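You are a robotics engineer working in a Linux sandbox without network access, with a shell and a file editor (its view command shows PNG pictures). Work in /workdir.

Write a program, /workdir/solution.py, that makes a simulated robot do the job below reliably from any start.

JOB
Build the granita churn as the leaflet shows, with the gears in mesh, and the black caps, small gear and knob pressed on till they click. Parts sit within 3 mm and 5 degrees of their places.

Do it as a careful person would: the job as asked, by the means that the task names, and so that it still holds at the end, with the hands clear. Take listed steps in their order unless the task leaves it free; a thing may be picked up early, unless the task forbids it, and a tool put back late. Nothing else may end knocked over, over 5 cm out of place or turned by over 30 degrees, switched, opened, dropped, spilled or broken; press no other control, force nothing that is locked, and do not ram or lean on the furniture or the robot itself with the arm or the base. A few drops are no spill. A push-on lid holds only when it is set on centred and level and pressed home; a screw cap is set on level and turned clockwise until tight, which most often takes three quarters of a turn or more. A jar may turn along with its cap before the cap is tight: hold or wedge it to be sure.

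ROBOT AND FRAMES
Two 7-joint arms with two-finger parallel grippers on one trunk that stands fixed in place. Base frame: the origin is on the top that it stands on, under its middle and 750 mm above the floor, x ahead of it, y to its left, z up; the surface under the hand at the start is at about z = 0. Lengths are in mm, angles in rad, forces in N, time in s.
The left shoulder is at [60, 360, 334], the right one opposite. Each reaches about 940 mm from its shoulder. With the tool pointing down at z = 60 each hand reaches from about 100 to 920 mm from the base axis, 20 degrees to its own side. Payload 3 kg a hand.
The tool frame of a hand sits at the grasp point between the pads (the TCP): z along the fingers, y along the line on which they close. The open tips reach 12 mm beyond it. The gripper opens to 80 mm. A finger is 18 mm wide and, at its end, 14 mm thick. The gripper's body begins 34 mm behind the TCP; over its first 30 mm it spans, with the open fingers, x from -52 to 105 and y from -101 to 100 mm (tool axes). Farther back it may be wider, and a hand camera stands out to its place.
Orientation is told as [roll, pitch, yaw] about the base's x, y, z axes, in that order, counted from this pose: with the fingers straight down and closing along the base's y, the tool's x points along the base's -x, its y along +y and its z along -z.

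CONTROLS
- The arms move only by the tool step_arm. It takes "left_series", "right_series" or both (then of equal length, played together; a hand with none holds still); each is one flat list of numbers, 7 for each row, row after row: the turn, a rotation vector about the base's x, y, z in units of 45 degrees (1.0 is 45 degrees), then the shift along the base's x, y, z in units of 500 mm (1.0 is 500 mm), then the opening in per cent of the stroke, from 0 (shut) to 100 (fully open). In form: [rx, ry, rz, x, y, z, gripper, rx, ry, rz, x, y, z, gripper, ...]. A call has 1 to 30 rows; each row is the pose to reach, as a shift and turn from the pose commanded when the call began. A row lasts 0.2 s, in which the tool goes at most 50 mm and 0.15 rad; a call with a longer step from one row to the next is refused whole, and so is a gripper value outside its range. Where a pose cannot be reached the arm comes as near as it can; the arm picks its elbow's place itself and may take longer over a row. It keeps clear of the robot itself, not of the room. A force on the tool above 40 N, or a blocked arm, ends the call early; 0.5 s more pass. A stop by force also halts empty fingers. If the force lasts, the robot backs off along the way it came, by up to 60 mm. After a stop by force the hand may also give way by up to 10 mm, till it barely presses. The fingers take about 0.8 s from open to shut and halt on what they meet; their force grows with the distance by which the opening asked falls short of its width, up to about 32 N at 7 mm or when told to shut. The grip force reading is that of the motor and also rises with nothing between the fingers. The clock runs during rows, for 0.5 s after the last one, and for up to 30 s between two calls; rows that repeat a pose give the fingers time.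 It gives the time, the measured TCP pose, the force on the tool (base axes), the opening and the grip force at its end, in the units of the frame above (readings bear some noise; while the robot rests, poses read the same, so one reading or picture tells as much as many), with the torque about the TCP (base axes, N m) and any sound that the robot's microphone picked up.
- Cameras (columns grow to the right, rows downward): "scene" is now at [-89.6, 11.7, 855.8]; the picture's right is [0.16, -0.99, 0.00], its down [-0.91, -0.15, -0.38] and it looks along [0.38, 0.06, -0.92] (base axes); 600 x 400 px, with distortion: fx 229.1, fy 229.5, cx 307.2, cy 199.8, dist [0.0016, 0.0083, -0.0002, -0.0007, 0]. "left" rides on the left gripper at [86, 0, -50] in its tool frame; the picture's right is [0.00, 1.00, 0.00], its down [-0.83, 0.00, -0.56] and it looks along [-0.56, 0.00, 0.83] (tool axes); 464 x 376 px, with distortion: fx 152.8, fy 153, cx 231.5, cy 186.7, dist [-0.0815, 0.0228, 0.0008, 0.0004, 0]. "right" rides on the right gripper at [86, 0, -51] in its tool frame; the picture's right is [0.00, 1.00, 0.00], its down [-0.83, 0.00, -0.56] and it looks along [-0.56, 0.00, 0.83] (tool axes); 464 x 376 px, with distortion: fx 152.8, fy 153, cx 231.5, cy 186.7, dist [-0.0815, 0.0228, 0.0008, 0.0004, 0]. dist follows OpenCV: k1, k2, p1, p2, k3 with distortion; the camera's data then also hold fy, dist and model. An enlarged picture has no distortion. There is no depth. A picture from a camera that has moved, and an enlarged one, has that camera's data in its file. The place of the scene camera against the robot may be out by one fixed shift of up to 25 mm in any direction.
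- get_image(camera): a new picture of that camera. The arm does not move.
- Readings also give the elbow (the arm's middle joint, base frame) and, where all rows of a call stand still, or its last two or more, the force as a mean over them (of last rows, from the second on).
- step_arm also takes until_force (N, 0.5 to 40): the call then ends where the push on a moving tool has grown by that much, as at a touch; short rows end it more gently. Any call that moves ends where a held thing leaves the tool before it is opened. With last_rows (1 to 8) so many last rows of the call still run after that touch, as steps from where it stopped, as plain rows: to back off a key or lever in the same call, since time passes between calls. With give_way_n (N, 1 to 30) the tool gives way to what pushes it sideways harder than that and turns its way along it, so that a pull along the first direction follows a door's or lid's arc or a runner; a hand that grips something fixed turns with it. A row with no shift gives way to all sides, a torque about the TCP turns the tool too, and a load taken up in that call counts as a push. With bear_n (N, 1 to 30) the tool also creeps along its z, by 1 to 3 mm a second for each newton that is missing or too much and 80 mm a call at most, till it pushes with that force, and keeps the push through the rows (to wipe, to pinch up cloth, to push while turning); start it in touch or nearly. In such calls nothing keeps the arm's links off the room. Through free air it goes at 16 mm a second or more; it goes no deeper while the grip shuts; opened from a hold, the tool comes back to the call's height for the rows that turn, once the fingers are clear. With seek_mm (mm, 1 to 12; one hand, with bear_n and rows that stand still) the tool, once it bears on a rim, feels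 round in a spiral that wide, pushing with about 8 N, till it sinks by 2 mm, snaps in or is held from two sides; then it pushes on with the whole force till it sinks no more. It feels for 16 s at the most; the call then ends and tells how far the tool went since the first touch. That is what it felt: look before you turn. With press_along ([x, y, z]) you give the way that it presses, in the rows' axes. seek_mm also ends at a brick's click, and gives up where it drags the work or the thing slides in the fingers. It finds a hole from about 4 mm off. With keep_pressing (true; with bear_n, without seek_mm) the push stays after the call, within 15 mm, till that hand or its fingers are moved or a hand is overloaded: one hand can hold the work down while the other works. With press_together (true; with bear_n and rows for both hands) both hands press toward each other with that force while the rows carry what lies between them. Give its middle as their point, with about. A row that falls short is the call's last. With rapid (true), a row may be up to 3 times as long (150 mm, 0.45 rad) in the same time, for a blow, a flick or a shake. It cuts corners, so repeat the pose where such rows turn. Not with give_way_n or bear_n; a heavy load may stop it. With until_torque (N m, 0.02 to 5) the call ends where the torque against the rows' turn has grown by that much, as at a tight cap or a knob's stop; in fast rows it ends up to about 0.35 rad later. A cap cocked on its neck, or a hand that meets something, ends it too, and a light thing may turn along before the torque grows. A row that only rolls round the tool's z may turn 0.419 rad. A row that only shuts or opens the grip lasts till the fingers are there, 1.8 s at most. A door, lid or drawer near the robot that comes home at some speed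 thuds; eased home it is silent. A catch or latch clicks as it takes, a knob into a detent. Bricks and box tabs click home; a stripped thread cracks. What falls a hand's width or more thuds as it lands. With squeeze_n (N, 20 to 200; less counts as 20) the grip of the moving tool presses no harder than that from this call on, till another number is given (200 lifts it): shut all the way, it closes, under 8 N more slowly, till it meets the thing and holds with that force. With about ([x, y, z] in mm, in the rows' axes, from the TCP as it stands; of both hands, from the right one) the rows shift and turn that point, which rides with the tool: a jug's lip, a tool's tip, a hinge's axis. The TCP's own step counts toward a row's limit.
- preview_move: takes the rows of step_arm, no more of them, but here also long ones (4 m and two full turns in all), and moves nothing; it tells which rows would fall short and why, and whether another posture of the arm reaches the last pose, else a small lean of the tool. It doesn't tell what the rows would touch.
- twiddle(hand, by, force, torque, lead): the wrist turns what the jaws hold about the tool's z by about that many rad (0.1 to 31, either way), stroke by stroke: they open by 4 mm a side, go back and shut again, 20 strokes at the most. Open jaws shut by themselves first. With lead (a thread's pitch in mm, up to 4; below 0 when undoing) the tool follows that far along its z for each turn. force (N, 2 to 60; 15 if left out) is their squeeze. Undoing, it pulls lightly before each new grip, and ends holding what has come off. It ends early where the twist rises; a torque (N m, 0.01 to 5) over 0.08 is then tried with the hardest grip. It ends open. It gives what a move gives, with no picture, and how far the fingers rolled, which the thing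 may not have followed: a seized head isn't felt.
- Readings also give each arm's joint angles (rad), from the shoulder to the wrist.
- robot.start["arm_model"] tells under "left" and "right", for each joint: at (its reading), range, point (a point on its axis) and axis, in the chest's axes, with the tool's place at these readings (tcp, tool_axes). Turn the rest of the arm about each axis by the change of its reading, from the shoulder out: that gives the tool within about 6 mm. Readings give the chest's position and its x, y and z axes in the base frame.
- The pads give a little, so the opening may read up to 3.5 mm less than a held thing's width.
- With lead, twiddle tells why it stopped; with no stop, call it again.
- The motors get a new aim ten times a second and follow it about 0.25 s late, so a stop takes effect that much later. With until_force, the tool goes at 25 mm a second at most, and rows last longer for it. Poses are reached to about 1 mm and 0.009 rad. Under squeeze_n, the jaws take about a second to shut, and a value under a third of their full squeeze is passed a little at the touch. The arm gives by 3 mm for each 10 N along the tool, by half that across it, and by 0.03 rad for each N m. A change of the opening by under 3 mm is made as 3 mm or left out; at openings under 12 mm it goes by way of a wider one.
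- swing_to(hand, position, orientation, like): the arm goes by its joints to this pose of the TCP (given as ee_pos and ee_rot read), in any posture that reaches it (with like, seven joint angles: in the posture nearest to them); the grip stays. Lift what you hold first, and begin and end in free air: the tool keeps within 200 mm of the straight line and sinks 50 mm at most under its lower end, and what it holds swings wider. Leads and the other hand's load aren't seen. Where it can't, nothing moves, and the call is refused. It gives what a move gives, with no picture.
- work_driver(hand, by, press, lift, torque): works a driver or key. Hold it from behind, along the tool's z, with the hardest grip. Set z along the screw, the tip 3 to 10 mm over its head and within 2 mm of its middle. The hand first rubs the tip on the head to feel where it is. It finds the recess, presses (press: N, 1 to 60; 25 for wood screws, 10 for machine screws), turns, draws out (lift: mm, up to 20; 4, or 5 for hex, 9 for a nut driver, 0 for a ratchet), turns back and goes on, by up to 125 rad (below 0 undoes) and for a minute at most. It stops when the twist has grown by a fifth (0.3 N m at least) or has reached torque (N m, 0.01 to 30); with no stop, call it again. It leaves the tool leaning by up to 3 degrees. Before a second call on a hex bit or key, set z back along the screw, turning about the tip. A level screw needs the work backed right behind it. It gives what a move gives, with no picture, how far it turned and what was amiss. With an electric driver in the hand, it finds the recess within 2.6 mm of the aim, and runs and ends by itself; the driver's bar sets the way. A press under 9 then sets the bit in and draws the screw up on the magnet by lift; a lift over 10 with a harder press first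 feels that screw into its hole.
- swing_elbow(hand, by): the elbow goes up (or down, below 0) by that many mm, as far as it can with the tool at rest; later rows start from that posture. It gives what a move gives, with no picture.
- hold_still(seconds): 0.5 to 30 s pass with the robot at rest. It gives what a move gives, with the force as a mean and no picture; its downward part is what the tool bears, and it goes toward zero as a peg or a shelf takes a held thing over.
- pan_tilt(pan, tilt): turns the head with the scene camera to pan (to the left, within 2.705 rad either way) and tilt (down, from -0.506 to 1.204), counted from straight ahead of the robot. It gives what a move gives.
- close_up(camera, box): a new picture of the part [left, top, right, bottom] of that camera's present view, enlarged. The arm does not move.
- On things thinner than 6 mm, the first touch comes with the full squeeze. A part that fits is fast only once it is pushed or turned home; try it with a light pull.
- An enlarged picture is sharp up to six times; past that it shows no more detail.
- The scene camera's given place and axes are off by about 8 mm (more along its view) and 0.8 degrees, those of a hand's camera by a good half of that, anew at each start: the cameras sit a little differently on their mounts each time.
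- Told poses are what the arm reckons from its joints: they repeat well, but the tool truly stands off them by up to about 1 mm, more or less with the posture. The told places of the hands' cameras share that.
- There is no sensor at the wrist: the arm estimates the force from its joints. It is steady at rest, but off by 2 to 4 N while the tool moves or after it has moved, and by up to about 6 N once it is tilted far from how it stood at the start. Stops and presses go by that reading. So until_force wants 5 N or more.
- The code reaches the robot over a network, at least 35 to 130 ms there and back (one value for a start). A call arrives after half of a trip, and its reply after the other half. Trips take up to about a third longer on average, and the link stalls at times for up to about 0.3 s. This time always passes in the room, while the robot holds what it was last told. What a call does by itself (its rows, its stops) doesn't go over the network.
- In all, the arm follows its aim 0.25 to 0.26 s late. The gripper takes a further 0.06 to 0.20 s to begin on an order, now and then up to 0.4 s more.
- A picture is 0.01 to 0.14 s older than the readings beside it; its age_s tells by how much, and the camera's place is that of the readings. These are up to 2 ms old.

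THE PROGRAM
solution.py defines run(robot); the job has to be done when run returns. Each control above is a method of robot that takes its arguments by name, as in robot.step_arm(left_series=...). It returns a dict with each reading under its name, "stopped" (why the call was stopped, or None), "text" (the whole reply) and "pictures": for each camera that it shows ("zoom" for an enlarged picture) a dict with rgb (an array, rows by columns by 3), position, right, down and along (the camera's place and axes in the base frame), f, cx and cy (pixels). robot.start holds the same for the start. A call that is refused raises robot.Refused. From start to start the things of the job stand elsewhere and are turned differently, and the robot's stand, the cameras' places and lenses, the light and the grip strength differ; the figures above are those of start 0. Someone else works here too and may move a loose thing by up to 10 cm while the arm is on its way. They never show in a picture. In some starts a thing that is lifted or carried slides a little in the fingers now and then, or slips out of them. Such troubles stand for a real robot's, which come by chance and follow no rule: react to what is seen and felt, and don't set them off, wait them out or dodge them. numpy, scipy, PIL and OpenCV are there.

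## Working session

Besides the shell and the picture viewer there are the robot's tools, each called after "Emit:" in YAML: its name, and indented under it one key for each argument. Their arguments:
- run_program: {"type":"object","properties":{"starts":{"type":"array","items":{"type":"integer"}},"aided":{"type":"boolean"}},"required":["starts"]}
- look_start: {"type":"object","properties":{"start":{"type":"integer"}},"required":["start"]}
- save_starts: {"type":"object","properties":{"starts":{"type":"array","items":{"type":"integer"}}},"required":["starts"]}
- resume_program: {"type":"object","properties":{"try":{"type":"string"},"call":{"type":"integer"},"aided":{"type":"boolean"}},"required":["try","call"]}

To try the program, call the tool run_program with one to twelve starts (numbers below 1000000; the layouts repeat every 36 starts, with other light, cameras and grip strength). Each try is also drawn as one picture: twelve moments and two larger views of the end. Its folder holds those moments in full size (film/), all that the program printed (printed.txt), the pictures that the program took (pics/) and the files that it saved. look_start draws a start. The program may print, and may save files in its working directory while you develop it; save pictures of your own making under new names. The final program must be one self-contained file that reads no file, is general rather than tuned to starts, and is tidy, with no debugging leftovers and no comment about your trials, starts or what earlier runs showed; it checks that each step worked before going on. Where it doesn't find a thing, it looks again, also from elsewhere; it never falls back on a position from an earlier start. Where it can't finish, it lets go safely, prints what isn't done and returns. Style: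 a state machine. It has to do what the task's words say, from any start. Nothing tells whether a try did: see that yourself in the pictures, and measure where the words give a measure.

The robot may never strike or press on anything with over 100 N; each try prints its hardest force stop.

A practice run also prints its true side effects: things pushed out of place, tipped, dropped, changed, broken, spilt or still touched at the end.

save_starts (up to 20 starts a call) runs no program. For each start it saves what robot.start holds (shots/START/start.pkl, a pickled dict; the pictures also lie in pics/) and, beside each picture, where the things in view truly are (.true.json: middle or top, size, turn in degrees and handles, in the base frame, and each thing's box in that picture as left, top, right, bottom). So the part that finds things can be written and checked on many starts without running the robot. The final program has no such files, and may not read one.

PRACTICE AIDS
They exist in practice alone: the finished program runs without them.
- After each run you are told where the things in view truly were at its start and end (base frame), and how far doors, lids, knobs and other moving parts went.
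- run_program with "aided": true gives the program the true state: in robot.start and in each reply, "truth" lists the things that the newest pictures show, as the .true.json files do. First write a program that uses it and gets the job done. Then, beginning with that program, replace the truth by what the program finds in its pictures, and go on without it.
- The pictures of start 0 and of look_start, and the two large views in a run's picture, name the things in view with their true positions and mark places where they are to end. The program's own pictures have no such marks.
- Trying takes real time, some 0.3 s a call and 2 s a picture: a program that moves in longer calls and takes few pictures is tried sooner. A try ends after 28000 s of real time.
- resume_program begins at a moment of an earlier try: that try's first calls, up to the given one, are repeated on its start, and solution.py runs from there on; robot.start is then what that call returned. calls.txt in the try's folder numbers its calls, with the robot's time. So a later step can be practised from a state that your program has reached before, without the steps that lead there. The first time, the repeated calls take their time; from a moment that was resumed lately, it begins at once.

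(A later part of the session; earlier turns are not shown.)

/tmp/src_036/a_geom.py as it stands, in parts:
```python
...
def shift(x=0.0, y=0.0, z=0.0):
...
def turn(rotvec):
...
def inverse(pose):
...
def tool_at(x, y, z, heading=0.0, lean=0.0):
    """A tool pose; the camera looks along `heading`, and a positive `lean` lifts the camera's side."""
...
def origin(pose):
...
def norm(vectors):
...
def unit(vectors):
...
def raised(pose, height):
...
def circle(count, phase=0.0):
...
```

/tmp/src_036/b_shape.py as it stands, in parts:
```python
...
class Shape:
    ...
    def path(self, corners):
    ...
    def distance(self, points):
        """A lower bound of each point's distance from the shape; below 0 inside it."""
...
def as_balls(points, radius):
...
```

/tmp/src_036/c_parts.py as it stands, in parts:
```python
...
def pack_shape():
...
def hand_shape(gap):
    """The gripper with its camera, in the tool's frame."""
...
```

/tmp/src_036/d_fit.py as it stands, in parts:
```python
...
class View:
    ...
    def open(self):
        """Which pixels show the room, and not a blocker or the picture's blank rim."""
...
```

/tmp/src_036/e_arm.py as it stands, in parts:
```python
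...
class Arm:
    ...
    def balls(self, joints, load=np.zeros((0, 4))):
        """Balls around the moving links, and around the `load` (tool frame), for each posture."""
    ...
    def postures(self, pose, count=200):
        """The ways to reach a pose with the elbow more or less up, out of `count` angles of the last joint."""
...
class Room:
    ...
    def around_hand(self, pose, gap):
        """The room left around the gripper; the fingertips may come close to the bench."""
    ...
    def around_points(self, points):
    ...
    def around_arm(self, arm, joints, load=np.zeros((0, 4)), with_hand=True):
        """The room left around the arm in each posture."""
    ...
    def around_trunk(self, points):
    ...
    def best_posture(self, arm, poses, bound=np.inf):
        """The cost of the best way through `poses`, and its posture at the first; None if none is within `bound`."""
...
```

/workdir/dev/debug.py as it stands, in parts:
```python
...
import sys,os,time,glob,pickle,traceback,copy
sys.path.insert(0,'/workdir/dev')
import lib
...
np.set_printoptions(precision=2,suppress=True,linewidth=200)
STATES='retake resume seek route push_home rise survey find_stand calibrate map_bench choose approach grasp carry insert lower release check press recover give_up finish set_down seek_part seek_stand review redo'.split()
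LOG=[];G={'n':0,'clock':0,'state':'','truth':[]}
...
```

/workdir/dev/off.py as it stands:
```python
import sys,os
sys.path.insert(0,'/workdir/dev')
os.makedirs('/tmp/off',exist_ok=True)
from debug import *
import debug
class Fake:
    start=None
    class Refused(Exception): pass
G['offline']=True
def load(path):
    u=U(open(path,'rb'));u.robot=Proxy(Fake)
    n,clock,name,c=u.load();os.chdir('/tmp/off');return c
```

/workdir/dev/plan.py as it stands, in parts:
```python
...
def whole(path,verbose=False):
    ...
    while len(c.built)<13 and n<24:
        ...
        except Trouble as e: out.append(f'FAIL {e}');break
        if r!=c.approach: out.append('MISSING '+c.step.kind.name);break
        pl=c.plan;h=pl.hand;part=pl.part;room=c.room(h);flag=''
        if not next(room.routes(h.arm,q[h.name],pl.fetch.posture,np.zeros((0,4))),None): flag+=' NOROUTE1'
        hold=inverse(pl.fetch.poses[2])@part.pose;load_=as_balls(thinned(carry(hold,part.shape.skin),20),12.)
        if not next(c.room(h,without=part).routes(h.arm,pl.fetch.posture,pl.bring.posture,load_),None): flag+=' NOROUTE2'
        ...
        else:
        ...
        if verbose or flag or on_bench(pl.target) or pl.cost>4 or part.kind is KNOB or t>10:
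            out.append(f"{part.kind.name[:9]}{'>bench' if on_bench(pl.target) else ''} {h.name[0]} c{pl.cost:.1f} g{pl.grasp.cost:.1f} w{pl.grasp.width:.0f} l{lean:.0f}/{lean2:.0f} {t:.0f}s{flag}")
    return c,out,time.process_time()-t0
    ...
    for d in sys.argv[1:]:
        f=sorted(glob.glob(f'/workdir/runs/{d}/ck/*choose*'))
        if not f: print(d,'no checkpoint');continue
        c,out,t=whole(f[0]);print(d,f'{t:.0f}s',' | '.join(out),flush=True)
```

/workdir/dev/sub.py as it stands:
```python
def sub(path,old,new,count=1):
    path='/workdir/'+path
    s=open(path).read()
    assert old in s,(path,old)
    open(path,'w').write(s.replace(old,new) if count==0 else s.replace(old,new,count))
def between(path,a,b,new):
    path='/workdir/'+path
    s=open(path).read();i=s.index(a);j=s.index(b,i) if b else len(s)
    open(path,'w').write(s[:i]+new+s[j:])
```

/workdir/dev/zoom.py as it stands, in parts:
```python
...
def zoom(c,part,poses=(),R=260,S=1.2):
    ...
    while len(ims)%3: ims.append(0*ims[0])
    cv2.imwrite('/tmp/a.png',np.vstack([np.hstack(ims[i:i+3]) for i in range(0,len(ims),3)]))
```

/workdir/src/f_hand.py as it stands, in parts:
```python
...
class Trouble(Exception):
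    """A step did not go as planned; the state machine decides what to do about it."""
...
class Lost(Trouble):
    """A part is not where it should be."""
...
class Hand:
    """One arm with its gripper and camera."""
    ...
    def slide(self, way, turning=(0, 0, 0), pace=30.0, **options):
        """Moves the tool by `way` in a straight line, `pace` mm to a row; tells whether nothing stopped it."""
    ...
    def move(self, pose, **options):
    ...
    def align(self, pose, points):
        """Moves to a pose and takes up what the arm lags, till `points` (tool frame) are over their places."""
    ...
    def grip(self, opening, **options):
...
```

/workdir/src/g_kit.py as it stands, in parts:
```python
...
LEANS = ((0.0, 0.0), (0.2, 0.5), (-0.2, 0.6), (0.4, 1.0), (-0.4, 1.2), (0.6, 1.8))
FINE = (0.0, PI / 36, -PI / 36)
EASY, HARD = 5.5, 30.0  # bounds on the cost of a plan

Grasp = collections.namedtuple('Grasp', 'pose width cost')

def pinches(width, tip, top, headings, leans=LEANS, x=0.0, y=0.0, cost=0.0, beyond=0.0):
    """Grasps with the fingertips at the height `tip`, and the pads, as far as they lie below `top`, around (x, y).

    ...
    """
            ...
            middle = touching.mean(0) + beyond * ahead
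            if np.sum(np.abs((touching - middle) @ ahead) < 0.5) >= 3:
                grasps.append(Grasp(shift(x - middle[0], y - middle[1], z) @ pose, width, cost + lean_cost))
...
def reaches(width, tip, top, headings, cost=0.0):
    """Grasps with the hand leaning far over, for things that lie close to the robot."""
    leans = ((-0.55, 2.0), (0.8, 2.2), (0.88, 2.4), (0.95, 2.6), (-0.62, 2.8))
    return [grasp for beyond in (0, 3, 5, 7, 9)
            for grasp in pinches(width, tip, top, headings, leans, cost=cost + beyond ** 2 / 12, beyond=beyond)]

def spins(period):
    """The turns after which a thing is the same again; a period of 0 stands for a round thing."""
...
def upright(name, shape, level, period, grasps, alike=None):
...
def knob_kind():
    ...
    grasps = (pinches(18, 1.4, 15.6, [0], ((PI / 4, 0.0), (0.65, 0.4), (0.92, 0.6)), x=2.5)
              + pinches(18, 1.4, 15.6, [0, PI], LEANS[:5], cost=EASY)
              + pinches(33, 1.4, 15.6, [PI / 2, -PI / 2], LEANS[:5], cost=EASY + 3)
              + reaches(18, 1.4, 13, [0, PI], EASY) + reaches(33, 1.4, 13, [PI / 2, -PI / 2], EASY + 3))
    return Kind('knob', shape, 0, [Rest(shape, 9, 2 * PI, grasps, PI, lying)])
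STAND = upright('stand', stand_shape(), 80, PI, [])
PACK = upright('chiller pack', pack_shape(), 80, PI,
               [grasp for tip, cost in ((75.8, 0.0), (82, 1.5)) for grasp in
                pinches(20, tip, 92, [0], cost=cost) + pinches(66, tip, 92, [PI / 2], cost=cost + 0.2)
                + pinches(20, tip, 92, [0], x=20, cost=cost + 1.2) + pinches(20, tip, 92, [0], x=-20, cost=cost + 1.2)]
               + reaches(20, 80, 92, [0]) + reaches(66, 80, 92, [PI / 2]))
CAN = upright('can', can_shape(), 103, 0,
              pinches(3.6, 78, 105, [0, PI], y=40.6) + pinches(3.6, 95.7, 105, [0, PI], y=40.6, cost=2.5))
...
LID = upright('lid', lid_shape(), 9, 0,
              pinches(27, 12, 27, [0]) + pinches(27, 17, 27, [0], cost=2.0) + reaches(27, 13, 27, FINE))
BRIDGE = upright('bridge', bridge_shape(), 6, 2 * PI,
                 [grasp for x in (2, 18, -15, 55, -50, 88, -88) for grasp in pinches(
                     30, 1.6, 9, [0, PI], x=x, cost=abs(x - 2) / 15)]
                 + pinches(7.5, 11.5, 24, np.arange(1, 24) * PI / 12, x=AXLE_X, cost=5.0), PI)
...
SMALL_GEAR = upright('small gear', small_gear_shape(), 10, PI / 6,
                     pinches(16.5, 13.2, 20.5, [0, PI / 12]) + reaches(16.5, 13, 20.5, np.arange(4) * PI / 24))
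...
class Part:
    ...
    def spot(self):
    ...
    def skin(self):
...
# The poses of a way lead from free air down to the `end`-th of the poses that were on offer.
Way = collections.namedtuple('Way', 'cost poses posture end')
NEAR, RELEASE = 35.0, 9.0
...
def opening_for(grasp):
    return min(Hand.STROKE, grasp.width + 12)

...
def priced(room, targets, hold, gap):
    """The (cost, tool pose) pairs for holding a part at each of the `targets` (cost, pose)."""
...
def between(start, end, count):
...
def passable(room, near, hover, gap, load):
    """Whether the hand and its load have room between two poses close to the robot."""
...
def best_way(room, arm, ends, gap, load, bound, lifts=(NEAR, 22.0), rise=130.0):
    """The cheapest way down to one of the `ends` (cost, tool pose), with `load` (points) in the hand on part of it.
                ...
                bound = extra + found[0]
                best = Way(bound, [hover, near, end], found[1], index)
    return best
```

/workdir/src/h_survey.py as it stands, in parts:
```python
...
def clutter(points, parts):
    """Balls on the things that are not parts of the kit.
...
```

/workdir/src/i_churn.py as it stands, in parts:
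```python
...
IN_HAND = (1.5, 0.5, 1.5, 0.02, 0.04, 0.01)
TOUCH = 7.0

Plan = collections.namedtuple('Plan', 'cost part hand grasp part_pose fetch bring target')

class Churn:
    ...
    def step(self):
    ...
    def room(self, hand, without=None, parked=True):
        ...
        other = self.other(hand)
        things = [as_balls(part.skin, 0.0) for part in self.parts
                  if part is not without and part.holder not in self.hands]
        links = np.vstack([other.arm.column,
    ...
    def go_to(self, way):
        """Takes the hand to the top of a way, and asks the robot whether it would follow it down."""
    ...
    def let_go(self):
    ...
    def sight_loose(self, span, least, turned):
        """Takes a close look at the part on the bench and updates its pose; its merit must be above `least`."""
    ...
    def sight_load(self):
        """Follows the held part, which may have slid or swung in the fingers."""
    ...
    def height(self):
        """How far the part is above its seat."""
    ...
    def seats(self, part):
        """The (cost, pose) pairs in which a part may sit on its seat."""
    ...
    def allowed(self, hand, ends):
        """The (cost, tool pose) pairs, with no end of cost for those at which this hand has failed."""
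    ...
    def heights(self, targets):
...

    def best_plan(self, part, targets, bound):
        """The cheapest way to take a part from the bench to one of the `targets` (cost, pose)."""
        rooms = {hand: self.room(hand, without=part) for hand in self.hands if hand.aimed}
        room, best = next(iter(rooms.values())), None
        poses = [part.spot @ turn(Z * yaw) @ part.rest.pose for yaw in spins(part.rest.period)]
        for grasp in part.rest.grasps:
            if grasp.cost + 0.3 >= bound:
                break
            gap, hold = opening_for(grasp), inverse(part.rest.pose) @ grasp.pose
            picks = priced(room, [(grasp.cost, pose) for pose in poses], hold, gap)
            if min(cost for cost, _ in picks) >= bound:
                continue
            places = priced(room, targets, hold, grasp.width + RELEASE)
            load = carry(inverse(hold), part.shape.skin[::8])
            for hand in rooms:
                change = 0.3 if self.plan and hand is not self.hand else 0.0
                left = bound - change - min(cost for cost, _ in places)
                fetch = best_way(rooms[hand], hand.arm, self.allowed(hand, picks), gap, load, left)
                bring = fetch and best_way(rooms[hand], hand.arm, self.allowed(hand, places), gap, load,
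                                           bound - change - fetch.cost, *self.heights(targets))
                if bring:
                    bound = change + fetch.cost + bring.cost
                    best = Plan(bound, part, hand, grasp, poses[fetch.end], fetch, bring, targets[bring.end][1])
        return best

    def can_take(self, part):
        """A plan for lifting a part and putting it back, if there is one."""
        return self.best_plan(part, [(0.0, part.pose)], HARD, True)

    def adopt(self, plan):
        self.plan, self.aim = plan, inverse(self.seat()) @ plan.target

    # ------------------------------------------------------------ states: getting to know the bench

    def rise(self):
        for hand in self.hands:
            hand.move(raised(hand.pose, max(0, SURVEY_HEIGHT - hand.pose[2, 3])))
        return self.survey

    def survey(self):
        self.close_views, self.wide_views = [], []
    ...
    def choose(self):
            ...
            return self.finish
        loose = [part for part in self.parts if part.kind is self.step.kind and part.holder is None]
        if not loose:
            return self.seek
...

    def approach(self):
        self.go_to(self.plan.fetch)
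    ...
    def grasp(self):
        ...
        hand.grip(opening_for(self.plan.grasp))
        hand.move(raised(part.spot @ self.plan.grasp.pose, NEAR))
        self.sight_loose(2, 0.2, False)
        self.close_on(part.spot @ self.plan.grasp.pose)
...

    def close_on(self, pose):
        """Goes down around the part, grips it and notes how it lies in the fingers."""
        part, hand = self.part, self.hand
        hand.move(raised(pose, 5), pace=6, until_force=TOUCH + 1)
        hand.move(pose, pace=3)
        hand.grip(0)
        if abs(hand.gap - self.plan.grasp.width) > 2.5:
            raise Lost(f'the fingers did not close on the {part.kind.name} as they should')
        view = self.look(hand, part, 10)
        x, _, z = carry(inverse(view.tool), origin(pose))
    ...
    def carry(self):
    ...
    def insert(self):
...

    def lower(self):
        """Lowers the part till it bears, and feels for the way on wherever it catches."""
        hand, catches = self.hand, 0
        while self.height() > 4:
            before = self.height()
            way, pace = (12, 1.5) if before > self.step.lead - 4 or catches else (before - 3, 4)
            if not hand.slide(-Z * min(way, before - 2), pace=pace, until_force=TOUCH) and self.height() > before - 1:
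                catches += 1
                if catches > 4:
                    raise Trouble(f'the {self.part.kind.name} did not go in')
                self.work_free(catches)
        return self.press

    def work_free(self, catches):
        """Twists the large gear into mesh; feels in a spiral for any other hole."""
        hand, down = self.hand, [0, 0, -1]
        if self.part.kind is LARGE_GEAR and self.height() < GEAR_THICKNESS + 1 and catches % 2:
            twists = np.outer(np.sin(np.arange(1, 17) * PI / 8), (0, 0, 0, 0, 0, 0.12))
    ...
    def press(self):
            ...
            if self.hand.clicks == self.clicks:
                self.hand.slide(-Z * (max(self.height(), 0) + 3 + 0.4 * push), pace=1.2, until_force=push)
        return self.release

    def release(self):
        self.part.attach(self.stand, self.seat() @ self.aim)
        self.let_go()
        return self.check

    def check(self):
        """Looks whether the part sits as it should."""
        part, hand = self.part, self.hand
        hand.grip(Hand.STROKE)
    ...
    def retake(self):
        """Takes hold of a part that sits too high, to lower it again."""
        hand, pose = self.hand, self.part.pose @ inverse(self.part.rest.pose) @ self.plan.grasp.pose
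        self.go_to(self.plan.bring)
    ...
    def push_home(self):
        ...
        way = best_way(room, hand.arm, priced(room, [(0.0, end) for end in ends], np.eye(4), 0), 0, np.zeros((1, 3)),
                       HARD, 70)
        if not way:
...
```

```bash
cd /workdir/dev; cat > /tmp/ed.py <<'E'
import sys; sys.path.insert(0,'/workdir/dev')
from sub import *
p='src/i_churn.py'
between(p,'    def best_plan(self','    def adopt(','''    def best_plan(self, part, targets, bound):
        """The cheapest way to take a part to one of the `targets` (cost, pose) or, with None, just to take it."""
        rooms = {hand: self.room(hand, without=part) for hand in self.hands if hand.aimed}
        room, best = next(iter(rooms.values())), None
        poses = [part.spot @ turn(Z * yaw) @ part.rest.pose for yaw in spins(part.rest.period)]
        for grasp in part.rest.grasps:
            if grasp.cost + 0.3 >= bound:
                break
            gap, hold = opening_for(grasp), inverse(part.rest.pose) @ grasp.pose
            picks = priced(room, [(grasp.cost, pose) for pose in poses], hold, gap)
            if min(cost for cost, _ in picks) >= bound:
                continue
            places = priced(room, targets or [], hold, grasp.width + RELEASE)
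            load = carry(inverse(hold), part.shape.skin[::8])
            for hand in rooms:
                change = 0.3 if self.plan and hand is not self.hand else 0.0
                left = bound - change - min((cost for cost, _ in places), default=0.0)
                fetch = best_way(rooms[hand], hand.arm, self.allowed(hand, picks), gap, load, left)
                if fetch and not targets:
                    bound = change + fetch.cost
                    best = Plan(bound, part, hand, grasp, poses[fetch.end], fetch, None, None)
                elif fetch and (bring := best_way(rooms[hand], hand.arm, self.allowed(hand, places), gap, load,
                                                  bound - change - fetch.cost, *self.heights(targets))):
                    bound = change + fetch.cost + bring.cost
                    best = Plan(bound, part, hand, grasp, poses[fetch.end], fetch, bring, targets[bring.end][1])
        return best

    def cheapest(self, parts, offer, bound):
        """The best plan for taking any of the parts to one of the targets on `offer` for it."""
        best = None
        for part in parts:
            targets = offer(part)
            best = targets and self.best_plan(part, targets, best.cost if best else bound) or best
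        return best

    def loose(self):
        """The parts on the bench that would do for the present step."""
        return [part for part in self.parts if part.kind is self.step.kind and part.holder is None]

''')
between(p,"        loose = [part for part in self.parts if part.kind is self.step.kind and part.holder is None]\n        if not loose","    def approach(",'''        if not self.loose():
            return self.seek
        best = self.cheapest(self.loose(), self.seats, EASY)
        in_reach = [] if best else [part for part in self.loose() if self.best_plan(part, None, HARD)]
        for offer in (self.stopovers, self.seats, functools.partial(self.stopovers, bound=HARD)):
            best = best or self.cheapest(in_reach, offer, HARD)
        if not best:
            return self.make_room
        self.adopt(best)
        best.part.local = best.part_pose
        return self.approach

    def make_room(self):
        """Plans the least shift of the stand that lets a hand get at the next part."""
        stand, kept = self.stand, self.stand.local
        others = cKDTree(np.vstack([self.clutter[:, :3], self.trunk.balls[:, :3]] + [
            part.skin for part in self.parts if part.holder is None and part is not stand]))
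        body = np.vstack([part.skin[::4] for part in [stand] + self.built])
        handles = [self.best_plan(part, None, HARD) for part in reversed(self.built) if part.kind in HANDLES]
        for length in (25, 42, 75):
            offers = []
            for way in length * circle(12):
                if all(others.query(body + way * share)[0].min() > 8 for share in (0.5, 1)):
                    stand.local = shift(*way) @ kept
                    takes = [self.best_plan(part, None, HARD) for part in self.loose()]
                    offers += [(take.cost + handle.cost, way, handle) for take in takes if take for handle in handles
                               if handle and best_way(self.room(handle.hand, handle.part), handle.hand.arm,
                                                      [(0.0, shift(*way) @ handle.fetch.poses[2])], 30, 0 * body[:1], HARD)]
            stand.local = kept
            if offers:
                _, way, handle = min(offers, key=lambda each: each[0])
                self.plan = handle._replace(target=shift(*way) @ handle.part_pose)
                return self.draw_stand
        self.setbacks += 4
        raise Trouble(f'there is no way to take the {self.step.kind.name}')

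    def draw_stand(self):
        """Slides the stand over the bench by a part that is built into it."""
        hand, plan = self.hand, self.plan
        way = origin(plan.target) - origin(plan.part_pose)
        self.go_to(plan.fetch)
        hand.grip(opening_for(plan.grasp))
        hand.move(plan.fetch.poses[1])
        self.close_fingers(plan.fetch.poses[2])
        hand.slide(way, pace=3, until_force=20)
        self.stand.local = shift(*(origin(hand.pose) - origin(plan.fetch.poses[2]))[:2]) @ self.stand.pose
        self.retreat = self.retreat[0], shift(*way) @ self.retreat[1]
        self.let_go()
        self.setbacks += 2
        return self.seek_stand

''')
sub(p,"        hand.move(raised(part.spot @ self.plan.grasp.pose, NEAR))\n","        hand.move(raised(part.spot @ self.plan.grasp.pose, self.plan.fetch.lift))\n")
sub(p,'''    def close_on(self, pose):
        """Goes down around the part, grips it and notes how it lies in the fingers."""
        part, hand = self.part, self.hand
        hand.move(raised(pose, 5), pace=6, until_force=TOUCH + 1)
        hand.move(pose, pace=3)
        hand.grip(0)
        if abs(hand.gap - self.plan.grasp.width) > 2.5:
            raise Lost(f'the fingers did not close on the {part.kind.name} as they should')
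''','''    def close_fingers(self, pose):
        """Goes down around the part and grips it."""
        self.hand.move(raised(pose, 5), pace=6, until_force=TOUCH + 1)
        self.hand.move(pose, pace=3)
        self.hand.grip(0)
        if abs(self.hand.gap - self.plan.grasp.width) > 2.5:
            raise Lost(f'the fingers did not close on the {self.part.kind.name} as they should')

    def close_on(self, pose):
        """Grips the part and notes how it lies in the fingers."""
        part, hand = self.part, self.hand
        self.close_fingers(pose)
''')
sub(p,"TOUCH = 7.0\n","TOUCH = 7.0\nHANDLES = (PACK, CAN, LID, BRIDGE, SMALL_GEAR)  # by which the stand may be drawn along\n")
sub('src/g_kit.py',"'cost poses posture end')","'cost poses lift posture end')")
sub('src/g_kit.py',"Way(bound, [hover, near, end], found[1], index)","Way(bound, [hover, near, end], lift, found[1], index)")
sub(p,"                       HARD, 70)","                       HARD, rise=70)")
# ---- lowering
between(p,'    def lower(self):','    def work_free(','''    def lower(self):
        """Lowers the part till it bears, and feels for the way on wherever it catches."""
        hand, catches = self.hand, 0
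        while self.height() > 4:
            before = self.height()
            way, pace = (12, 1.5) if before > self.step.lead - 4 or catches else (before - 3, 4)
            if not hand.slide(-Z * min(way, before - 2), pace=pace, until_force=TOUCH) and self.height() > before - 1:
                self.sight_load()
                if self.height() < max(4, self.step.lead - 60):
                    break
                catches += 1
                if catches > 4:
                    raise Trouble(f'the {self.part.kind.name} did not go in')
                self.work_free(catches)
        return self.press

''')
sub(p,'''pace=1.2, until_force=push)
        return self.release
''','''pace=1.2, until_force=push)
        return self.centre if self.part.kind is LID else self.release

    def centre(self):
        """Draws the can and the paddle onto the stand's axis by the lid, so that the bridge will go on."""
        off = origin(self.stand.pose) - origin(self.part.pose)
        self.hand.align(shift(*off[:2], 0.6) @ self.hand.pose, np.zeros((1, 3)))
        for part in self.built[-2:]:
            part.local = shift(*-origin(part.local)[:2]) @ part.local
        return self.release
''')
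sub('dev/debug.py',"STATES='retake","STATES='make_room draw_stand centre retake")
sub('dev/plan.py',"        if r!=c.approach: out.append","""        if r==c.make_room:
            try: c.make_room()
            except Trouble as e: out.append(f'FAIL {e}');break
            way=origin(c.plan.target)-origin(c.plan.part_pose);c.stand.local=shift(*way)@c.stand.local
            out.append(f'DRAW {way.round()} by {c.part.kind.name} {c.hand.name[0]} c{c.plan.cost:.1f} {time.process_time()-t:.0f}s');continue
        if r!=c.approach: out.append""")
E
python3 /tmp/ed.py; (python3 plan.py 035_start67 035_start69 034_start46 > /tmp/p1.txt 2>&1 &  python3 plan.py 034_start45 035_start70 035_start42 > /tmp/p2.txt 2>&1; wait); cat /tmp/p1.txt /tmp/p2.txt
```

```text
035_start67 87s chiller p r c4.1 g0.7 w66 l11/11 2s | chiller p r c4.8 g0.7 w66 l11/11 1s | can r c4.2 g3.0 w4 l11/11 3s | DRAW [ 0. 25.  0.] by lid r c2.4 17s | bridge>bench r c10.4 g7.5 w30 l34/34 6s | FAIL there is no way to take the cap
035_start69 10s FAIL there is no way to take the chiller pack
034_start46 45s chiller p r c4.5 g1.2 w66 l23/23 2s | chiller p r c4.2 g2.0 w66 l34/34 2s | DRAW [42.  0.  0.] by chiller pack r c2.4 5s | chiller p>bench r c8.6 g2.0 w66 l34/34 4s | can r c4.2 g2.5 w4 l0/0 1s | lid r c3.2 g1.0 w27 l23/23 13s | small gea l c4.3 g2.4 w16 l50/50 3s | FAIL there is no way to take the knob
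034_start45 19s chiller p l c4.3 g1.2 w66 l23/23 1s | can l c4.1 g2.5 w4 l0/0 2s | bridge r c5.2 g4.5 w30 l23/23 1s | knob>bench r c18.2 g11.1 w33 l54/54 2s | knob l c2.4 g0.4 w18 l37/51 1s
035_start70 41s chiller p r c4.4 g0.7 w66 l11/11 2s | chiller p>bench r c6.7 g2.6 w66 l54/54 8s | chiller p l c4.4 g1.2 w66 l23/23 2s | can l c4.1 g2.5 w4 l0/0 1s | small gea l c4.3 g2.6 w16 l54/54 2s | DRAW [-65.  37.   0.] by small gear r c1.3 10s | knob>bench r c12.2 g9.1 w33 l11/11 2s | knob r c1.8 g0.4 w18 l37/51 0s
035_start42 114s chiller p l c4.1 g0.5 w20 l11/11 6s | chiller p l c4.8 g1.2 w66 l23/23 2s | chiller p r c5.2 g2.0 w66 l32/32 4s | chiller p>bench l c4.7 g1.4 w66 l23/23 2s | can r c4.6 g3.0 w4 l11/11 3s | bridge>bench l c9.3 g7.8 w30 l34/34 10s | cap>bench r c9.9 g2.6 w19 l54/54 8s | DRAW [-75.   0.   0.] by small gear r c1.6 20s | large gea>bench r c3.7 g0.0 w50 l0/0 15s | DRAW [  0. -75.   0.] by chiller pack r c2.8 13s | knob>bench l c19.6 g11.8 w33 l54/54 3s | knob r c3.7 g0.0 w18 l45/43 1s
```

```bash
cd /workdir/dev; python3 - <<'E'
from sub import *
sub('dev/plan.py',"        c,out,t=whole(f[0]);print(","""        c,out,t=whole(f[0])
        if len(c.built)<13:
            c.failed=None
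            with open(f'/workdir/dev/hard/{d}.pkl','wb') as o: P(o).dump((0,0,'choose',c))
        print(""")
sub('dev/plan.py',"f=sorted(glob.glob(f'/workdir/runs/{d}/ck/*choose*'))\n","f=sorted(glob.glob(f'/workdir/runs/{d}/ck/*choose*')) or glob.glob(f'/workdir/dev/hard/{d[1:]}.pkl');d=d.lstrip('@')\n")
E
cat > why2.py <<'E'
from zoom import *
ims=[]
for d in sys.argv[1:]:
  c=load(f'/workdir/dev/hard/{d}.pkl')
  for part in c.loose():
    rooms={h:c.room(h,without=part) for h in c.hands};room=rooms[c.hands[0]];n=0;res=[]
    for g in part.rest.grasps:
        for yaw in spins(part.rest.period):
            pose=part.spot@turn(Z*yaw)@g.pose;res.append((room.around_hand(pose,opening_for(g)),g,pose))
    res.sort(key=lambda r:-r[0]);print(d,part.kind.name,p6(part.spot).round()[[0,1,5]],'fits',sum(r[0]>1.5 for r in res),'best',round(res[0][0],1),p6(res[0][2]@POINTING_DOWN).round())
    I=zoom(c,part,[res[0][2]],220,1.0);cv2.putText(I,f'{d} {part.kind.name} {res[0][0]:.0f}',(5,20),0,.55,(255,255,255));ims.append(I)
    for r,g,pose in res:
            if r<1.5: break
            for h in c.hands:
                f=rooms[h].best_posture(h.arm,[pose])
                if not f or n>2: continue
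                n+=1;out=np.r_[unit(min(origin(pose)[:2]-np.vstack([(0,0),room.trunk.axes]),key=norm)),0];txt='';ld=carry(inverse(pose),part.skin[::8])
                for (dr,a),lift in itertools.product(DRIFTS[:5],(35,22)):
                    near,hov=raised(pose,lift),shift(*carry(turn(Z*a),dr*out)+Z*130)@pose;ps=between(near,hov,7);passed=np.vstack([carry(q,ld) for q in ps[2:]])
                    f2=rooms[h].best_posture(h.arm,between(hov,near,3)+[pose])
                    txt+=f' ({dr},{a},{lift}):t{room.around_trunk(passed):.0f},p{room.around_points(passed).min():.0f},h{min(room.around_hand(q,opening_for(g)) for q in ps):.0f},'+(f'c{f2[0]:.0f}' if f2 else '-')
                print('  ',h.name[0],f'g{g.cost:.1f} w{g.width:.0f} room {r:.0f} cost {f[0]:.1f}',p6(pose@POINTING_DOWN).round()[3:],txt)
while len(ims)%3: ims.append(0*ims[0])
cv2.imwrite('/tmp/a.png',np.vstack([np.hstack(ims[i:i+3]) for i in range(0,len(ims),3)]))
E
(python3 plan.py 035_start67  > /tmp/p1.txt 2>&1 &  python3 plan.py 035_start69 034_start46 > /tmp/p2.txt 2>&1; wait); python3 why2.py 035_start67 035_start69 034_start46
```

```text
035_start67 cap [ 153. -420.    0.] fits 0 best 0.9 [ 160. -425.   19.   -0.   54.  -35.]
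035_start69 chiller pack [192. 432.  78.] fits 4 best 7.8 [ 197.  453.   95.    0.  -11. -102.]
   l g3.3 w20 room 8 cost 3.6 [   0.  -11. -102.]  (0,0.0,35):t25,p16,h-10,- (0,0.0,22):t25,p16,h-10,- (70,0.0,35):t48,p-6,h8,- (70,0.0,22):t48,p-4,h8,- (70,0.9,35):t36,p4,h8,- (70,0.9,22):t36,p3,h8,- (70,-0.9,35):t44,p16,h8,- (70,-0.9,22):t44,p16,h8,- (130,0.0,35):t67,p-5,h8,- (130,0.0,22):t67,p-4,h8,-
   l g1.8 w20 room 7 cost 3.3 [   0.  -11. -102.]  (0,0.0,35):t25,p16,h-7,- (0,0.0,22):t25,p16,h-7,- (70,0.0,35):t48,p-6,h7,- (70,0.0,22):t48,p-4,h7,- (70,0.9,35):t36,p3,h7,- (70,0.9,22):t36,p3,h7,- (70,-0.9,35):t44,p16,h7,- (70,-0.9,22):t44,p16,h7,- (130,0.0,35):t67,p-5,h7,- (130,0.0,22):t67,p-4,h7,-
   l g2.2 w20 room 3 cost 4.3 [-0. 23. 78.]  (0,0.0,35):t25,p16,h-26,- (0,0.0,22):t25,p16,h-26,- (70,0.0,35):t48,p-6,h4,- (70,0.0,22):t48,p-4,h4,- (70,0.9,35):t36,p4,h-0,- (70,0.9,22):t36,p3,h2,- (70,-0.9,35):t44,p16,h4,- (70,-0.9,22):t44,p16,h4,- (130,0.0,35):t67,p-5,h4,- (130,0.0,22):t67,p-4,h4,-
034_start46 knob [ 144. -449.    9.] fits 0 best 1.2 [ 146. -460.   16.    0.  -32.   99.]
```

View /tmp/a.png

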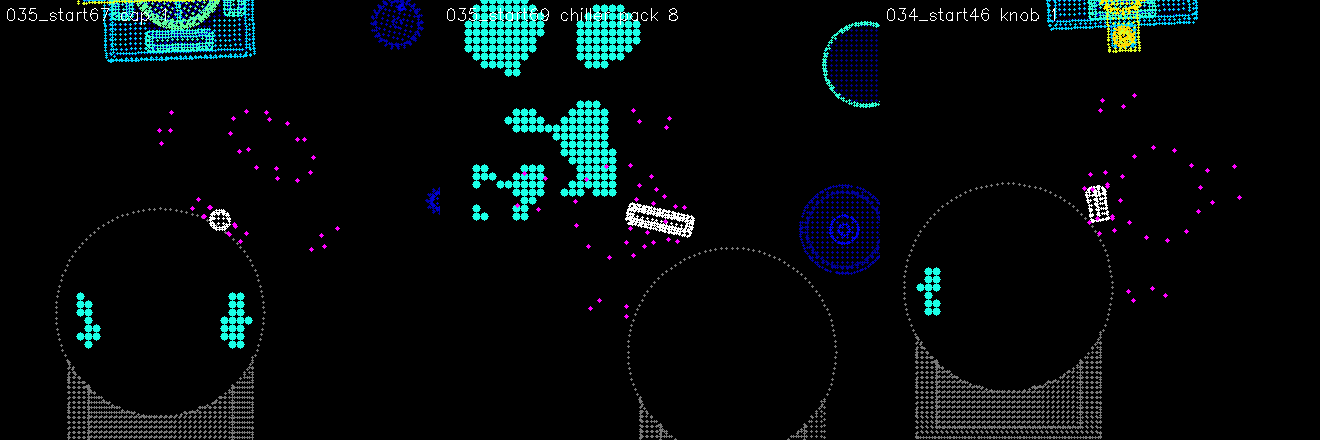

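```bash
cd /workdir/dev; cat > /tmp/t.py <<'E'
import sys; sys.path.insert(0,'/workdir/dev')
from zoom import *
import pickle
V=pickle.load(open('/workdir/runs/035_start69/views.pkl','rb'));S=V[2]
for n,l in S.items():
    for p,t in l:
        if norm(p[:2]-(192,432))<170: print(n,t['centre'],t['foot_top_z'],t.get('size'))
c=load('/workdir/dev/hard/035_start69.pkl');part=c.loose()[0]
rooms={h:c.room(h,without=part) for h in c.hands};room=rooms[c.hands[0]]
for g in part.rest.grasps:
    if g.width<60 or g.cost>3.2: continue
    for yaw in spins(PI):
        pose=part.spot@turn(Z*yaw)@g.pose
        loc=carry(inverse(pose),room.things[:,:3]);d=hand_shape(78).distance(loc)-room.things[:,3];i=d.argmin()
        print(round(g.cost,1),p6(pose@POINTING_DOWN).round(),round(d[i]),room.things[i].round(),loc[i].round(),[len(h.arm.postures(pose)) for h in c.hands])
E
python3 /tmp/t.py; ls ../runs/035_start69/pics | tail -12 | tr '\n' ' '
```

```text
chiller pack [192.0, 432.0, 47.0] [0.0, 94.0] [66.0, 20.0, 94.0]
oak stave [290.0, 514.0, 47.0] [12.0, 82.0] [36.0, 8.0, 70.0]
oak stave [250.0, 514.0, 47.0] [12.0, 82.0] [36.0, 8.0, 70.0]
oak stave [210.0, 514.0, 47.0] [12.0, 82.0] [36.0, 8.0, 70.0]
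0.2 [192. 432.  88.   0.   0. 168.] -12 [164. 355. 174.   0.] [-11.  82. -86.] [0, 27]
0.2 [192. 432.  88.   0.   0. -12.] -12 [164. 355. 174.   0.] [ 11. -82. -86.] [0, 28]
0.7 [192. 432.  89.   0.  11. 168.] -24 [141. 425. 259.   0.] [ -14.   18. -176.] [0, 0]
0.7 [193. 432.  89.   0.  11. -12.] -11 [117. 447. 174.   0.] [ 93.  -1. -68.] [9, 32]
0.8 [193. 432.  89.   0. -11. 168.] -4 [220. 488. 100.   6.] [ 12. -61. -14.] [8, 36]
0.8 [192. 432.  89.   0. -11. -12.] -24 [141. 425. 259.   0.] [  14.  -18. -176.] [0, 0]
1.2 [191. 432.  90.   0.  23. 168.] -43 [121. 444. 259.   0.] [   0.    4. -183.] [0, 0]
1.2 [193. 432.  90.   0.  23. -12.] -7 [130. 437. 189.   0.] [ 97.  -8. -66.] [0, 5]
1.4 [193. 432.  90.   0. -23. 168.] -5 [220. 488. 100.   6.] [  9. -61. -15.] [0, 10]
1.4 [191. 432.  90.   0. -23. -12.] -43 [121. 444. 259.   0.] [  -0.   -4. -183.] [0, 0]
1.7 [192. 432.  94.   0.   0. 168.] -12 [164. 355. 179.   0.] [-11.  82. -85.] [5, 27]
1.7 [192. 432.  94.   0.   0. -12.] -12 [164. 355. 179.   0.] [ 11. -82. -85.] [5, 26]
2.0 [191. 432.  91.   0.  34. 168.] -44 [107. 453. 214.   0.] [  -1.   -2. -150.] [0, 0]
2.0 [194. 432.  91.  -0.  34. -12.] -9 [220. 480. 100.   6.] [ -7.  53. -16.] [0, 0]
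2.0 [194. 432.  95.   0. -32. 168.] -6 [220. 480. 100.   6.] [ 10. -53. -12.] [0, 0]
2.0 [190. 433.  95.  -0. -32. -12.] -45 [112. 450. 224.   0.] [   1.    0. -152.] [0, 0]
2.2 [191. 432.  95.   0.  11. 168.] -24 [163. 371. 169.   0.] [  1.  66. -75.] [0, 0]
2.2 [193. 432.  95.   0.  11. -12.] -10 [117. 447. 179.   0.] [ 93.  -1. -67.] [11, 21]
2.2 [190. 433.  95.   0.  46. 168.] -45 [ 55. 464. 229.   0.] [  -1.   -1. -194.] [0, 0]
2.2 [194. 432.  95.  -0.  46. -12.] -9 [220. 480. 100.   6.] [ -7.  53. -15.] [0, 26]
2.3 [193. 432.  95.   0. -11. 168.] -2 [220. 488. 100.   6.] [ 13. -61.  -7.] [10, 25]
2.3 [191. 432.  95.   0. -11. -12.] -24 [163. 371. 169.   0.] [ -1. -66. -75.] [0, 0]
2.4 [191. 432.  94.   0.  50. 168.] -47 [ 49. 463. 214.   0.] [  -0.    0. -188.] [0, 5]
2.4 [194. 432.  94.   0.  50. -12.] -11 [220. 480. 100.   6.] [ -5.  53. -15.] [0, 31]
2.6 [191. 432.  94.   0.  54. 168.] -45 [ 49. 463. 199.   0.] [   1.    0. -179.] [0, 17]
2.6 [194. 432.  94.   0.  54. -12.] -11 [220. 480. 100.   6.] [ -4.  53. -16.] [0, 76]
2.7 [191. 432.  96.   0.  23. 168.] -43 [121. 444. 259.   0.] [  -2.    4. -177.] [0, 0]
2.7 [194. 432.  96.   0.  23. -12.] -7 [130. 437. 199.   0.] [ 99.  -8. -70.] [0, 0]
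2.8 [197. 431.  95.   0. -32. 168.] -8 [220. 480. 100.   6.] [  7. -53. -11.] [0, 0]
2.8 [187. 433.  95.  -0. -32. -12.] -45 [112. 450. 219.   0.] [   1.    0. -146.] [0, 0]
2.8 [194. 432.  95.   0. -36. 168.] -7 [220. 480. 100.   6.] [  9. -53. -13.] [0, 2]
2.8 [190. 433.  95.  -0. -36. -12.] -44 [107. 453. 214.   0.] [   0.    2. -147.] [0, 0]
2.9 [194. 432.  96.   0. -23. 168.] -3 [220. 480. 100.   6.] [ 13. -53.  -9.] [0, 0]
2.9 [191. 432.  96.   0. -23. -12.] -43 [121. 444. 259.   0.] [   2.   -4. -177.] [0, 0]
3.0 [187. 433.  95.   0.  46. 168.] -45 [ 55. 464. 229.   0.] [   1.   -1. -191.] [0, 0]
3.0 [197. 431.  95.  -0.  46. -12.] -11 [220. 480. 100.   6.] [ -4.  53. -12.] [0, 36]
3.1 [188. 433.  94.   0.  50. 168.] -45 [ 49. 463. 214.   0.] [   2.    0. -185.] [0, 7]
3.1 [197. 431.  94.   0.  50. -12.] -11 [220. 480. 100.   6.] [ -3.  53. -13.] [0, 32]
071_zoom.json 071_zoom.png 077_zoom.json 077_zoom.png 079_zoom.json 079_zoom.png 083_zoom.json 083_zoom.png 085_zoom.json 085_zoom.png 088_zoom.json 088_zoom.png 
```

```bash
cd /workdir/dev; cat > /tmp/t.py <<'E'
import sys; sys.path.insert(0,'/workdir/dev')
from zoom import *
c=load('/workdir/dev/hard/035_start69.pkl');part=c.loose()[0]
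h=c.hands[1];room=c.room(h,without=part)
pose=tool_at(197,453,89,np.radians(-102),-0.2)
for v in ((0,0,0),(0,0,22),(0,0,35),(35,-10,35),(70,-20,35),(35,-10,80),(70,-20,130),(130,-20,130)):
    T=shift(*v)@pose;q=h.arm.postures(T)
    if len(q):
        r=room.around_arm(h.arm,q,with_hand=False);ok=q[r>12]
        print(v,len(q),len(ok),r.max().round(),*( [ok[np.argsort(ok[:,6])][::max(1,len(ok)//3)].round(1).tolist()] if len(ok) else []))
    else: print(v,0)
print(h.arm.limits)
E
python3 /tmp/t.py
```

```text
(0, 0, 0) 41 41 33.0 [[0.4, 0.4, -1.4, 2.9, -2.2, -0.5, -0.6], [0.0, 0.2, -1.0, 2.9, -2.5, -0.4, -0.2], [-0.7, 0.1, -0.2, 2.8, -2.8, -0.4, 0.2], [-1.9, 0.4, 1.4, 2.9, 2.6, -0.4, 1.4]]
(0, 0, 22) 11 11 33.0 [[0.4, 0.2, -1.4, 2.9, -2.6, -0.5, -0.1], [0.4, 0.1, -1.3, 2.8, -2.7, -0.5, -0.0], [0.2, 0.1, -1.1, 2.8, -2.7, -0.5, 0.1], [-0.0, 0.1, -0.9, 2.8, -2.8, -0.5, 0.2]]
(0, 0, 35) 0
(35, -10, 35) 8 8 56.0 [[0.5, 0.1, -1.3, 2.8, -2.7, -0.5, 0.2], [0.4, 0.1, -1.2, 2.8, -2.7, -0.5, 0.2], [0.3, 0.1, -1.0, 2.8, -2.8, -0.5, 0.3], [0.1, 0.1, -0.8, 2.8, -2.8, -0.5, 0.3]]
(70, -20, 35) 6 6 76.0 [[0.1, 0.1, -0.7, 2.7, -2.7, -0.5, 0.4], [-0.1, 0.1, -0.5, 2.7, -2.8, -0.5, 0.4], [-0.4, 0.1, -0.2, 2.7, -2.8, -0.5, 0.5]]
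(35, -10, 80) 0
(70, -20, 130) 3 1 14.0 [[-1.4, -1.6, 1.1, 3.0, 1.1, 1.8, -3.1]]
(130, -20, 130) 67 64 106.0 [[-1.6, -1.5, 1.2, 2.8, 1.2, 1.9, -3.1], [-0.7, -0.7, 0.4, 3.0, 0.5, 1.0, -2.5], [0.2, -0.8, -0.6, 3.0, -0.3, 1.0, -1.9], [0.7, -1.5, -1.2, 2.9, -1.0, 1.5, -1.3]]
[[-2.86  2.86]
 [-1.73  1.73]
 [-2.86  2.86]
 [ 0.1   3.04]
 [-2.86  2.86]
 [-0.58  3.12]
 [-3.65  2.08]]
```

```bash
cd /workdir/dev; cat > /tmp/ed.py <<'E'
import sys; sys.path.insert(0,'/workdir/dev')
from sub import *
g='src/g_kit.py'
sub(g,"EASY, HARD = 5.5, 30.0  # bounds on the cost of a plan\n","EASY, HARD = 5.5, 30.0  # bounds on the cost of a plan; a grasp that costs more will only do for a tug\n")
sub(g,"Grasp = collections.namedtuple('Grasp', 'pose width cost')","""# The closing fingers turn the part on the bench by `skew`.
Grasp = collections.namedtuple('Grasp', 'pose width cost skew', defaults=[0.0])""")
sub(g,"if np.sum(np.abs((touching - middle) @ ahead) < 0.5) >= 3:","if np.sum(np.abs((touching - middle) @ ahead + 2 * (cost > HARD)) < 0.5) >= 3:")
between(g,"    return [grasp for beyond in (0, 3, 5, 7, 9)","def spins(",'''    return [grasp for beyond in (0, 3, 5.5, 8, 10.5) for grasp in pinches(
        width, tip, top, headings, leans, cost=cost + beyond ** 2 / 12 + HARD * (beyond > 4), beyond=beyond)]


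def askew(grasps):
    """The grasps, and the same with the hand turned so that it has to swing the part round as it closes."""
    return grasps + [Grasp(turn(Z * skew) @ grasp.pose, grasp.width, grasp.cost + 3 + 4 * abs(skew), skew)
                     for grasp in grasps for skew in (0.3, -0.3, 0.65, -0.65)]


''')
sub(g,'''              + pinches(18, 1.4, 15.6, [0, PI], LEANS[:5], cost=EASY)
''','''              + askew(pinches(18, 1.4, 15.6, [0, PI], LEANS[:5], cost=EASY) + reaches(18, 1.4, 13, [0, PI], EASY))
''')
sub(g,"              + reaches(18, 1.4, 13, [0, PI], EASY) + reaches(33","              + reaches(33")
between(g,"PACK = upright(","CAN = upright(",'''PACK = upright('chiller pack', pack_shape(), 80, PI,
               askew(pinches(20, 75.8, 92, [0]) + reaches(20, 75.8, 92, [0]))
               + pinches(66, 75.8, 92, [PI / 2], cost=0.2) + pinches(66, 82, 92, [PI / 2], cost=1.7)
               + [grasp for x in (20, -20) for grasp in pinches(20, 75.8, 92, [0], x=x, cost=1.2)]
               + reaches(66, 80, 92, [PI / 2]))
''')
sub(g,"    return min(Hand.STROKE, grasp.width + 12)","    return min(Hand.STROKE, (grasp.width + 18 * abs(np.sin(grasp.skew))) / np.cos(grasp.skew) + 12)")
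p='src/i_churn.py'
sub(p,'''            gap, hold = opening_for(grasp), inverse(part.rest.pose) @ grasp.pose
            picks = priced(room, [(grasp.cost, pose) for pose in poses], hold, gap)
''','''            gap, hold = opening_for(grasp), inverse(part.rest.pose) @ turn(-Z * grasp.skew) @ grasp.pose
            picks = priced(room, [(grasp.cost, pose) for pose in poses], inverse(part.rest.pose) @ grasp.pose, gap)
''')
sub(p,'''        things = [as_balls(part.skin, 0.0) for part in self.parts
                  if part is not without and part.holder not in self.hands]''','''        things = [as_balls(part.skin, 0.0) for part in self.parts if part is not without
                  and part.holder not in self.hands and not (without and part.holder is without)]''')
between(p,"    def make_room(self):","    def approach(",'''    def make_room(self):
        """Plans a short tug, at the next part or else at the stand, after which a hand can take that part."""
        handles = [part for part in reversed(self.built) if part.kind in HANDLES]
        for thing, grips in [(part, [part]) for part in self.loose()] + [(self.stand, handles)]:
            plans = [plan for plan in (self.best_plan(part, None, 3 * HARD) for part in grips) if plan]
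            for length in (42, 75) if plans else ():
                tugs = [tug for way in length * circle(12) if (tug := self.best_tug(thing, plans, way))]
                if tugs:
                    self.plan = min(tugs, key=lambda tug: tug.cost)
                    return self.tug
        self.setbacks += 4
        raise Trouble(f'there is no way to take the {self.step.kind.name}')

    def tug(self):
        """Slides a part over the bench, or the stand by a part that is built into it."""
        hand, part, plan = self.hand, self.part, self.plan
        thing, way = part.holder or part, origin(plan.bring.poses[2]) - origin(plan.fetch.poses[2])
        self.go_to(plan.fetch)
        hand.grip(opening_for(plan.grasp))
        if thing is part:
            part.local = plan.part_pose
            self.sight_loose(8, 0.35, False)
        pose = part.spot @ plan.grasp.pose if thing is part else plan.fetch.poses[2]
        hand.move(raised(pose, plan.fetch.lift))
        self.close_fingers(pose)
        hand.slide(way + Z, pace=4, until_force=20)
        thing.local = shift(*(origin(hand.pose) - origin(pose))[:2]) @ thing.spot @ turn(Z * plan.grasp.skew) @ thing.rest.pose
        self.retreat = plan.bring.poses[1][2, 3], plan.bring.poses[0]
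        self.let_go()
        self.setbacks += 1
        return self.choose if thing is part else self.seek_stand

''')
sub(p,"    def cheapest(self",'''    def best_tug(self, thing, plans, way):
        """The best of the `plans` for sliding a thing along `way`, priced by how well the next part can then be taken."""
        kept, tugs = thing.local, []
        body = np.vstack([part.skin[::4] for part in self.parts if thing in (part, part.holder)])
        for plan in plans:
            start, end = plan.fetch.poses[2], shift(*way) @ plan.fetch.poses[2]
            room, arm = self.room(plan.hand, without=thing), plan.hand.arm
            if (passable(room, start, end, plan.grasp.width, carry(inverse(start), body))
                    and room.best_posture(arm, [start, end])):
                thing.local = shift(*way) @ kept
                away = best_way(self.room(plan.hand, without=plan.part), arm, [(0.0, end)], plan.grasp.width + RELEASE,
                                -Z[None] * 50, HARD)
                tugs += [plan._replace(bring=away)] if away else []
                thing.local = kept
        thing.local = shift(*way) @ kept
        takes = [take.cost for part in self.loose() if tugs and (take := self.best_plan(part, None, HARD))]
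        thing.local = kept
        return takes and min(tugs, key=lambda tug: tug.cost)._replace(cost=min(takes))

    def cheapest(self''')
sub(p,'''        self.close_fingers(pose)
        view = self.look''','''        self.close_fingers(pose)
        part.local = part.local if part.holder else part.spot @ turn(Z * self.plan.grasp.skew) @ part.rest.pose
        view = self.look''')
sub(p,"self.part.pose @ inverse(self.part.rest.pose) @ self.plan.grasp.pose","self.part.spot @ turn(-Z * self.plan.grasp.skew) @ self.plan.grasp.pose")
sub('dev/debug.py',"make_room draw_stand","make_room tug")
between('dev/plan.py',"            way=origin(c.plan.target)","        if r!=c.approach","""            pl=c.plan;way=origin(pl.bring.poses[2])-origin(pl.fetch.poses[2]);th=c.part.holder or c.part;th.local=shift(*way)@th.spot@turn(Z*pl.grasp.skew)@th.rest.pose
            out.append(f'TUG {th.kind.name} {way.round()[:2]} by {c.part.kind.name} {c.hand.name[0]} g{pl.grasp.cost:.1f} c{pl.cost:.1f} {time.process_time()-t:.0f}s');continue
""")
sub('dev/plan.py',"w{pl.grasp.width:.0f} l","w{pl.grasp.width:.0f}{f' skew{pl.grasp.skew}' if pl.grasp.skew else ''} l")
sub('dev/plan.py',"hold=inverse(pl.fetch.poses[2])@part.pose;","hold=inverse(pl.bring.poses[2])@pl.target;")
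E
python3 /tmp/ed.py; (python3 plan.py @035_start67 @035_start69 > /tmp/p1.txt 2>&1 &  python3 plan.py @034_start46 035_start70 > /tmp/p2.txt 2>&1; wait); cat /tmp/p1.txt /tmp/p2.txt; cat > /tmp/t.py <<'E'
import sys; sys.path.insert(0,'/workdir/dev')
from zoom import *
c=load(sorted(glob.glob('/workdir/runs/036_start48/ck/*choose*'))[4]);part=c.loose()[0];print(part.kind.name)
room=c.room(c.hands[0],without=part)
for g in part.rest.grasps[:6]:
    hold=inverse(part.rest.pose)@g.pose
    print(g.cost,[round(room.around_hand(T@hold,g.width+RELEASE)) for _,T in c.seats(part)][:13])
E
python3 /tmp/t.py
```

```text
035_start67 19s TUG cap [  0. -42.] by cap r g37.9 c5.0 5s | cap>bench r c7.0 g2.2 w19 l46/46 10s | knob r c1.8 g0.4 w18 l37/51 0s
035_start69 11s FAIL there is no way to take the chiller pack
034_start46 19s TUG stand [ 0. 42.] by bridge r g0.5 c19.5 16s | knob>bench r c22.8 g14.4 w18 skew-0.65 l54/54 3s | knob r c2.8 g0.0 w18 l45/43 1s
035_start70 64s chiller p r c4.4 g0.7 w66 l11/11 2s | chiller p>bench r c6.7 g2.6 w66 l54/54 8s | chiller p l c4.4 g1.2 w66 l23/23 2s | can l c4.1 g2.5 w4 l0/0 1s | small gea l c4.3 g2.6 w16 l54/54 2s | TUG stand [-65.  37.] by small gear r g0.0 c11.5 34s | knob>bench r c12.2 g9.1 w33 l11/11 2s | knob r c1.8 g0.4 w18 l37/51 0sTraceback (most recent call last):
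  File "/tmp/t.py", line 3, in <module>
    c=load(sorted(glob.glob('/workdir/runs/036_start48/ck/*choose*'))[4]);part=c.loose()[0];print(part.kind.name)
  File "/workdir/dev/off.py", line 12, in load
    n,clock,name,c=u.load();os.chdir('/tmp/off');return c
                   ~~~~~~^^
TypeError: Way.__new__() missing 1 required positional argument: 'end'
```

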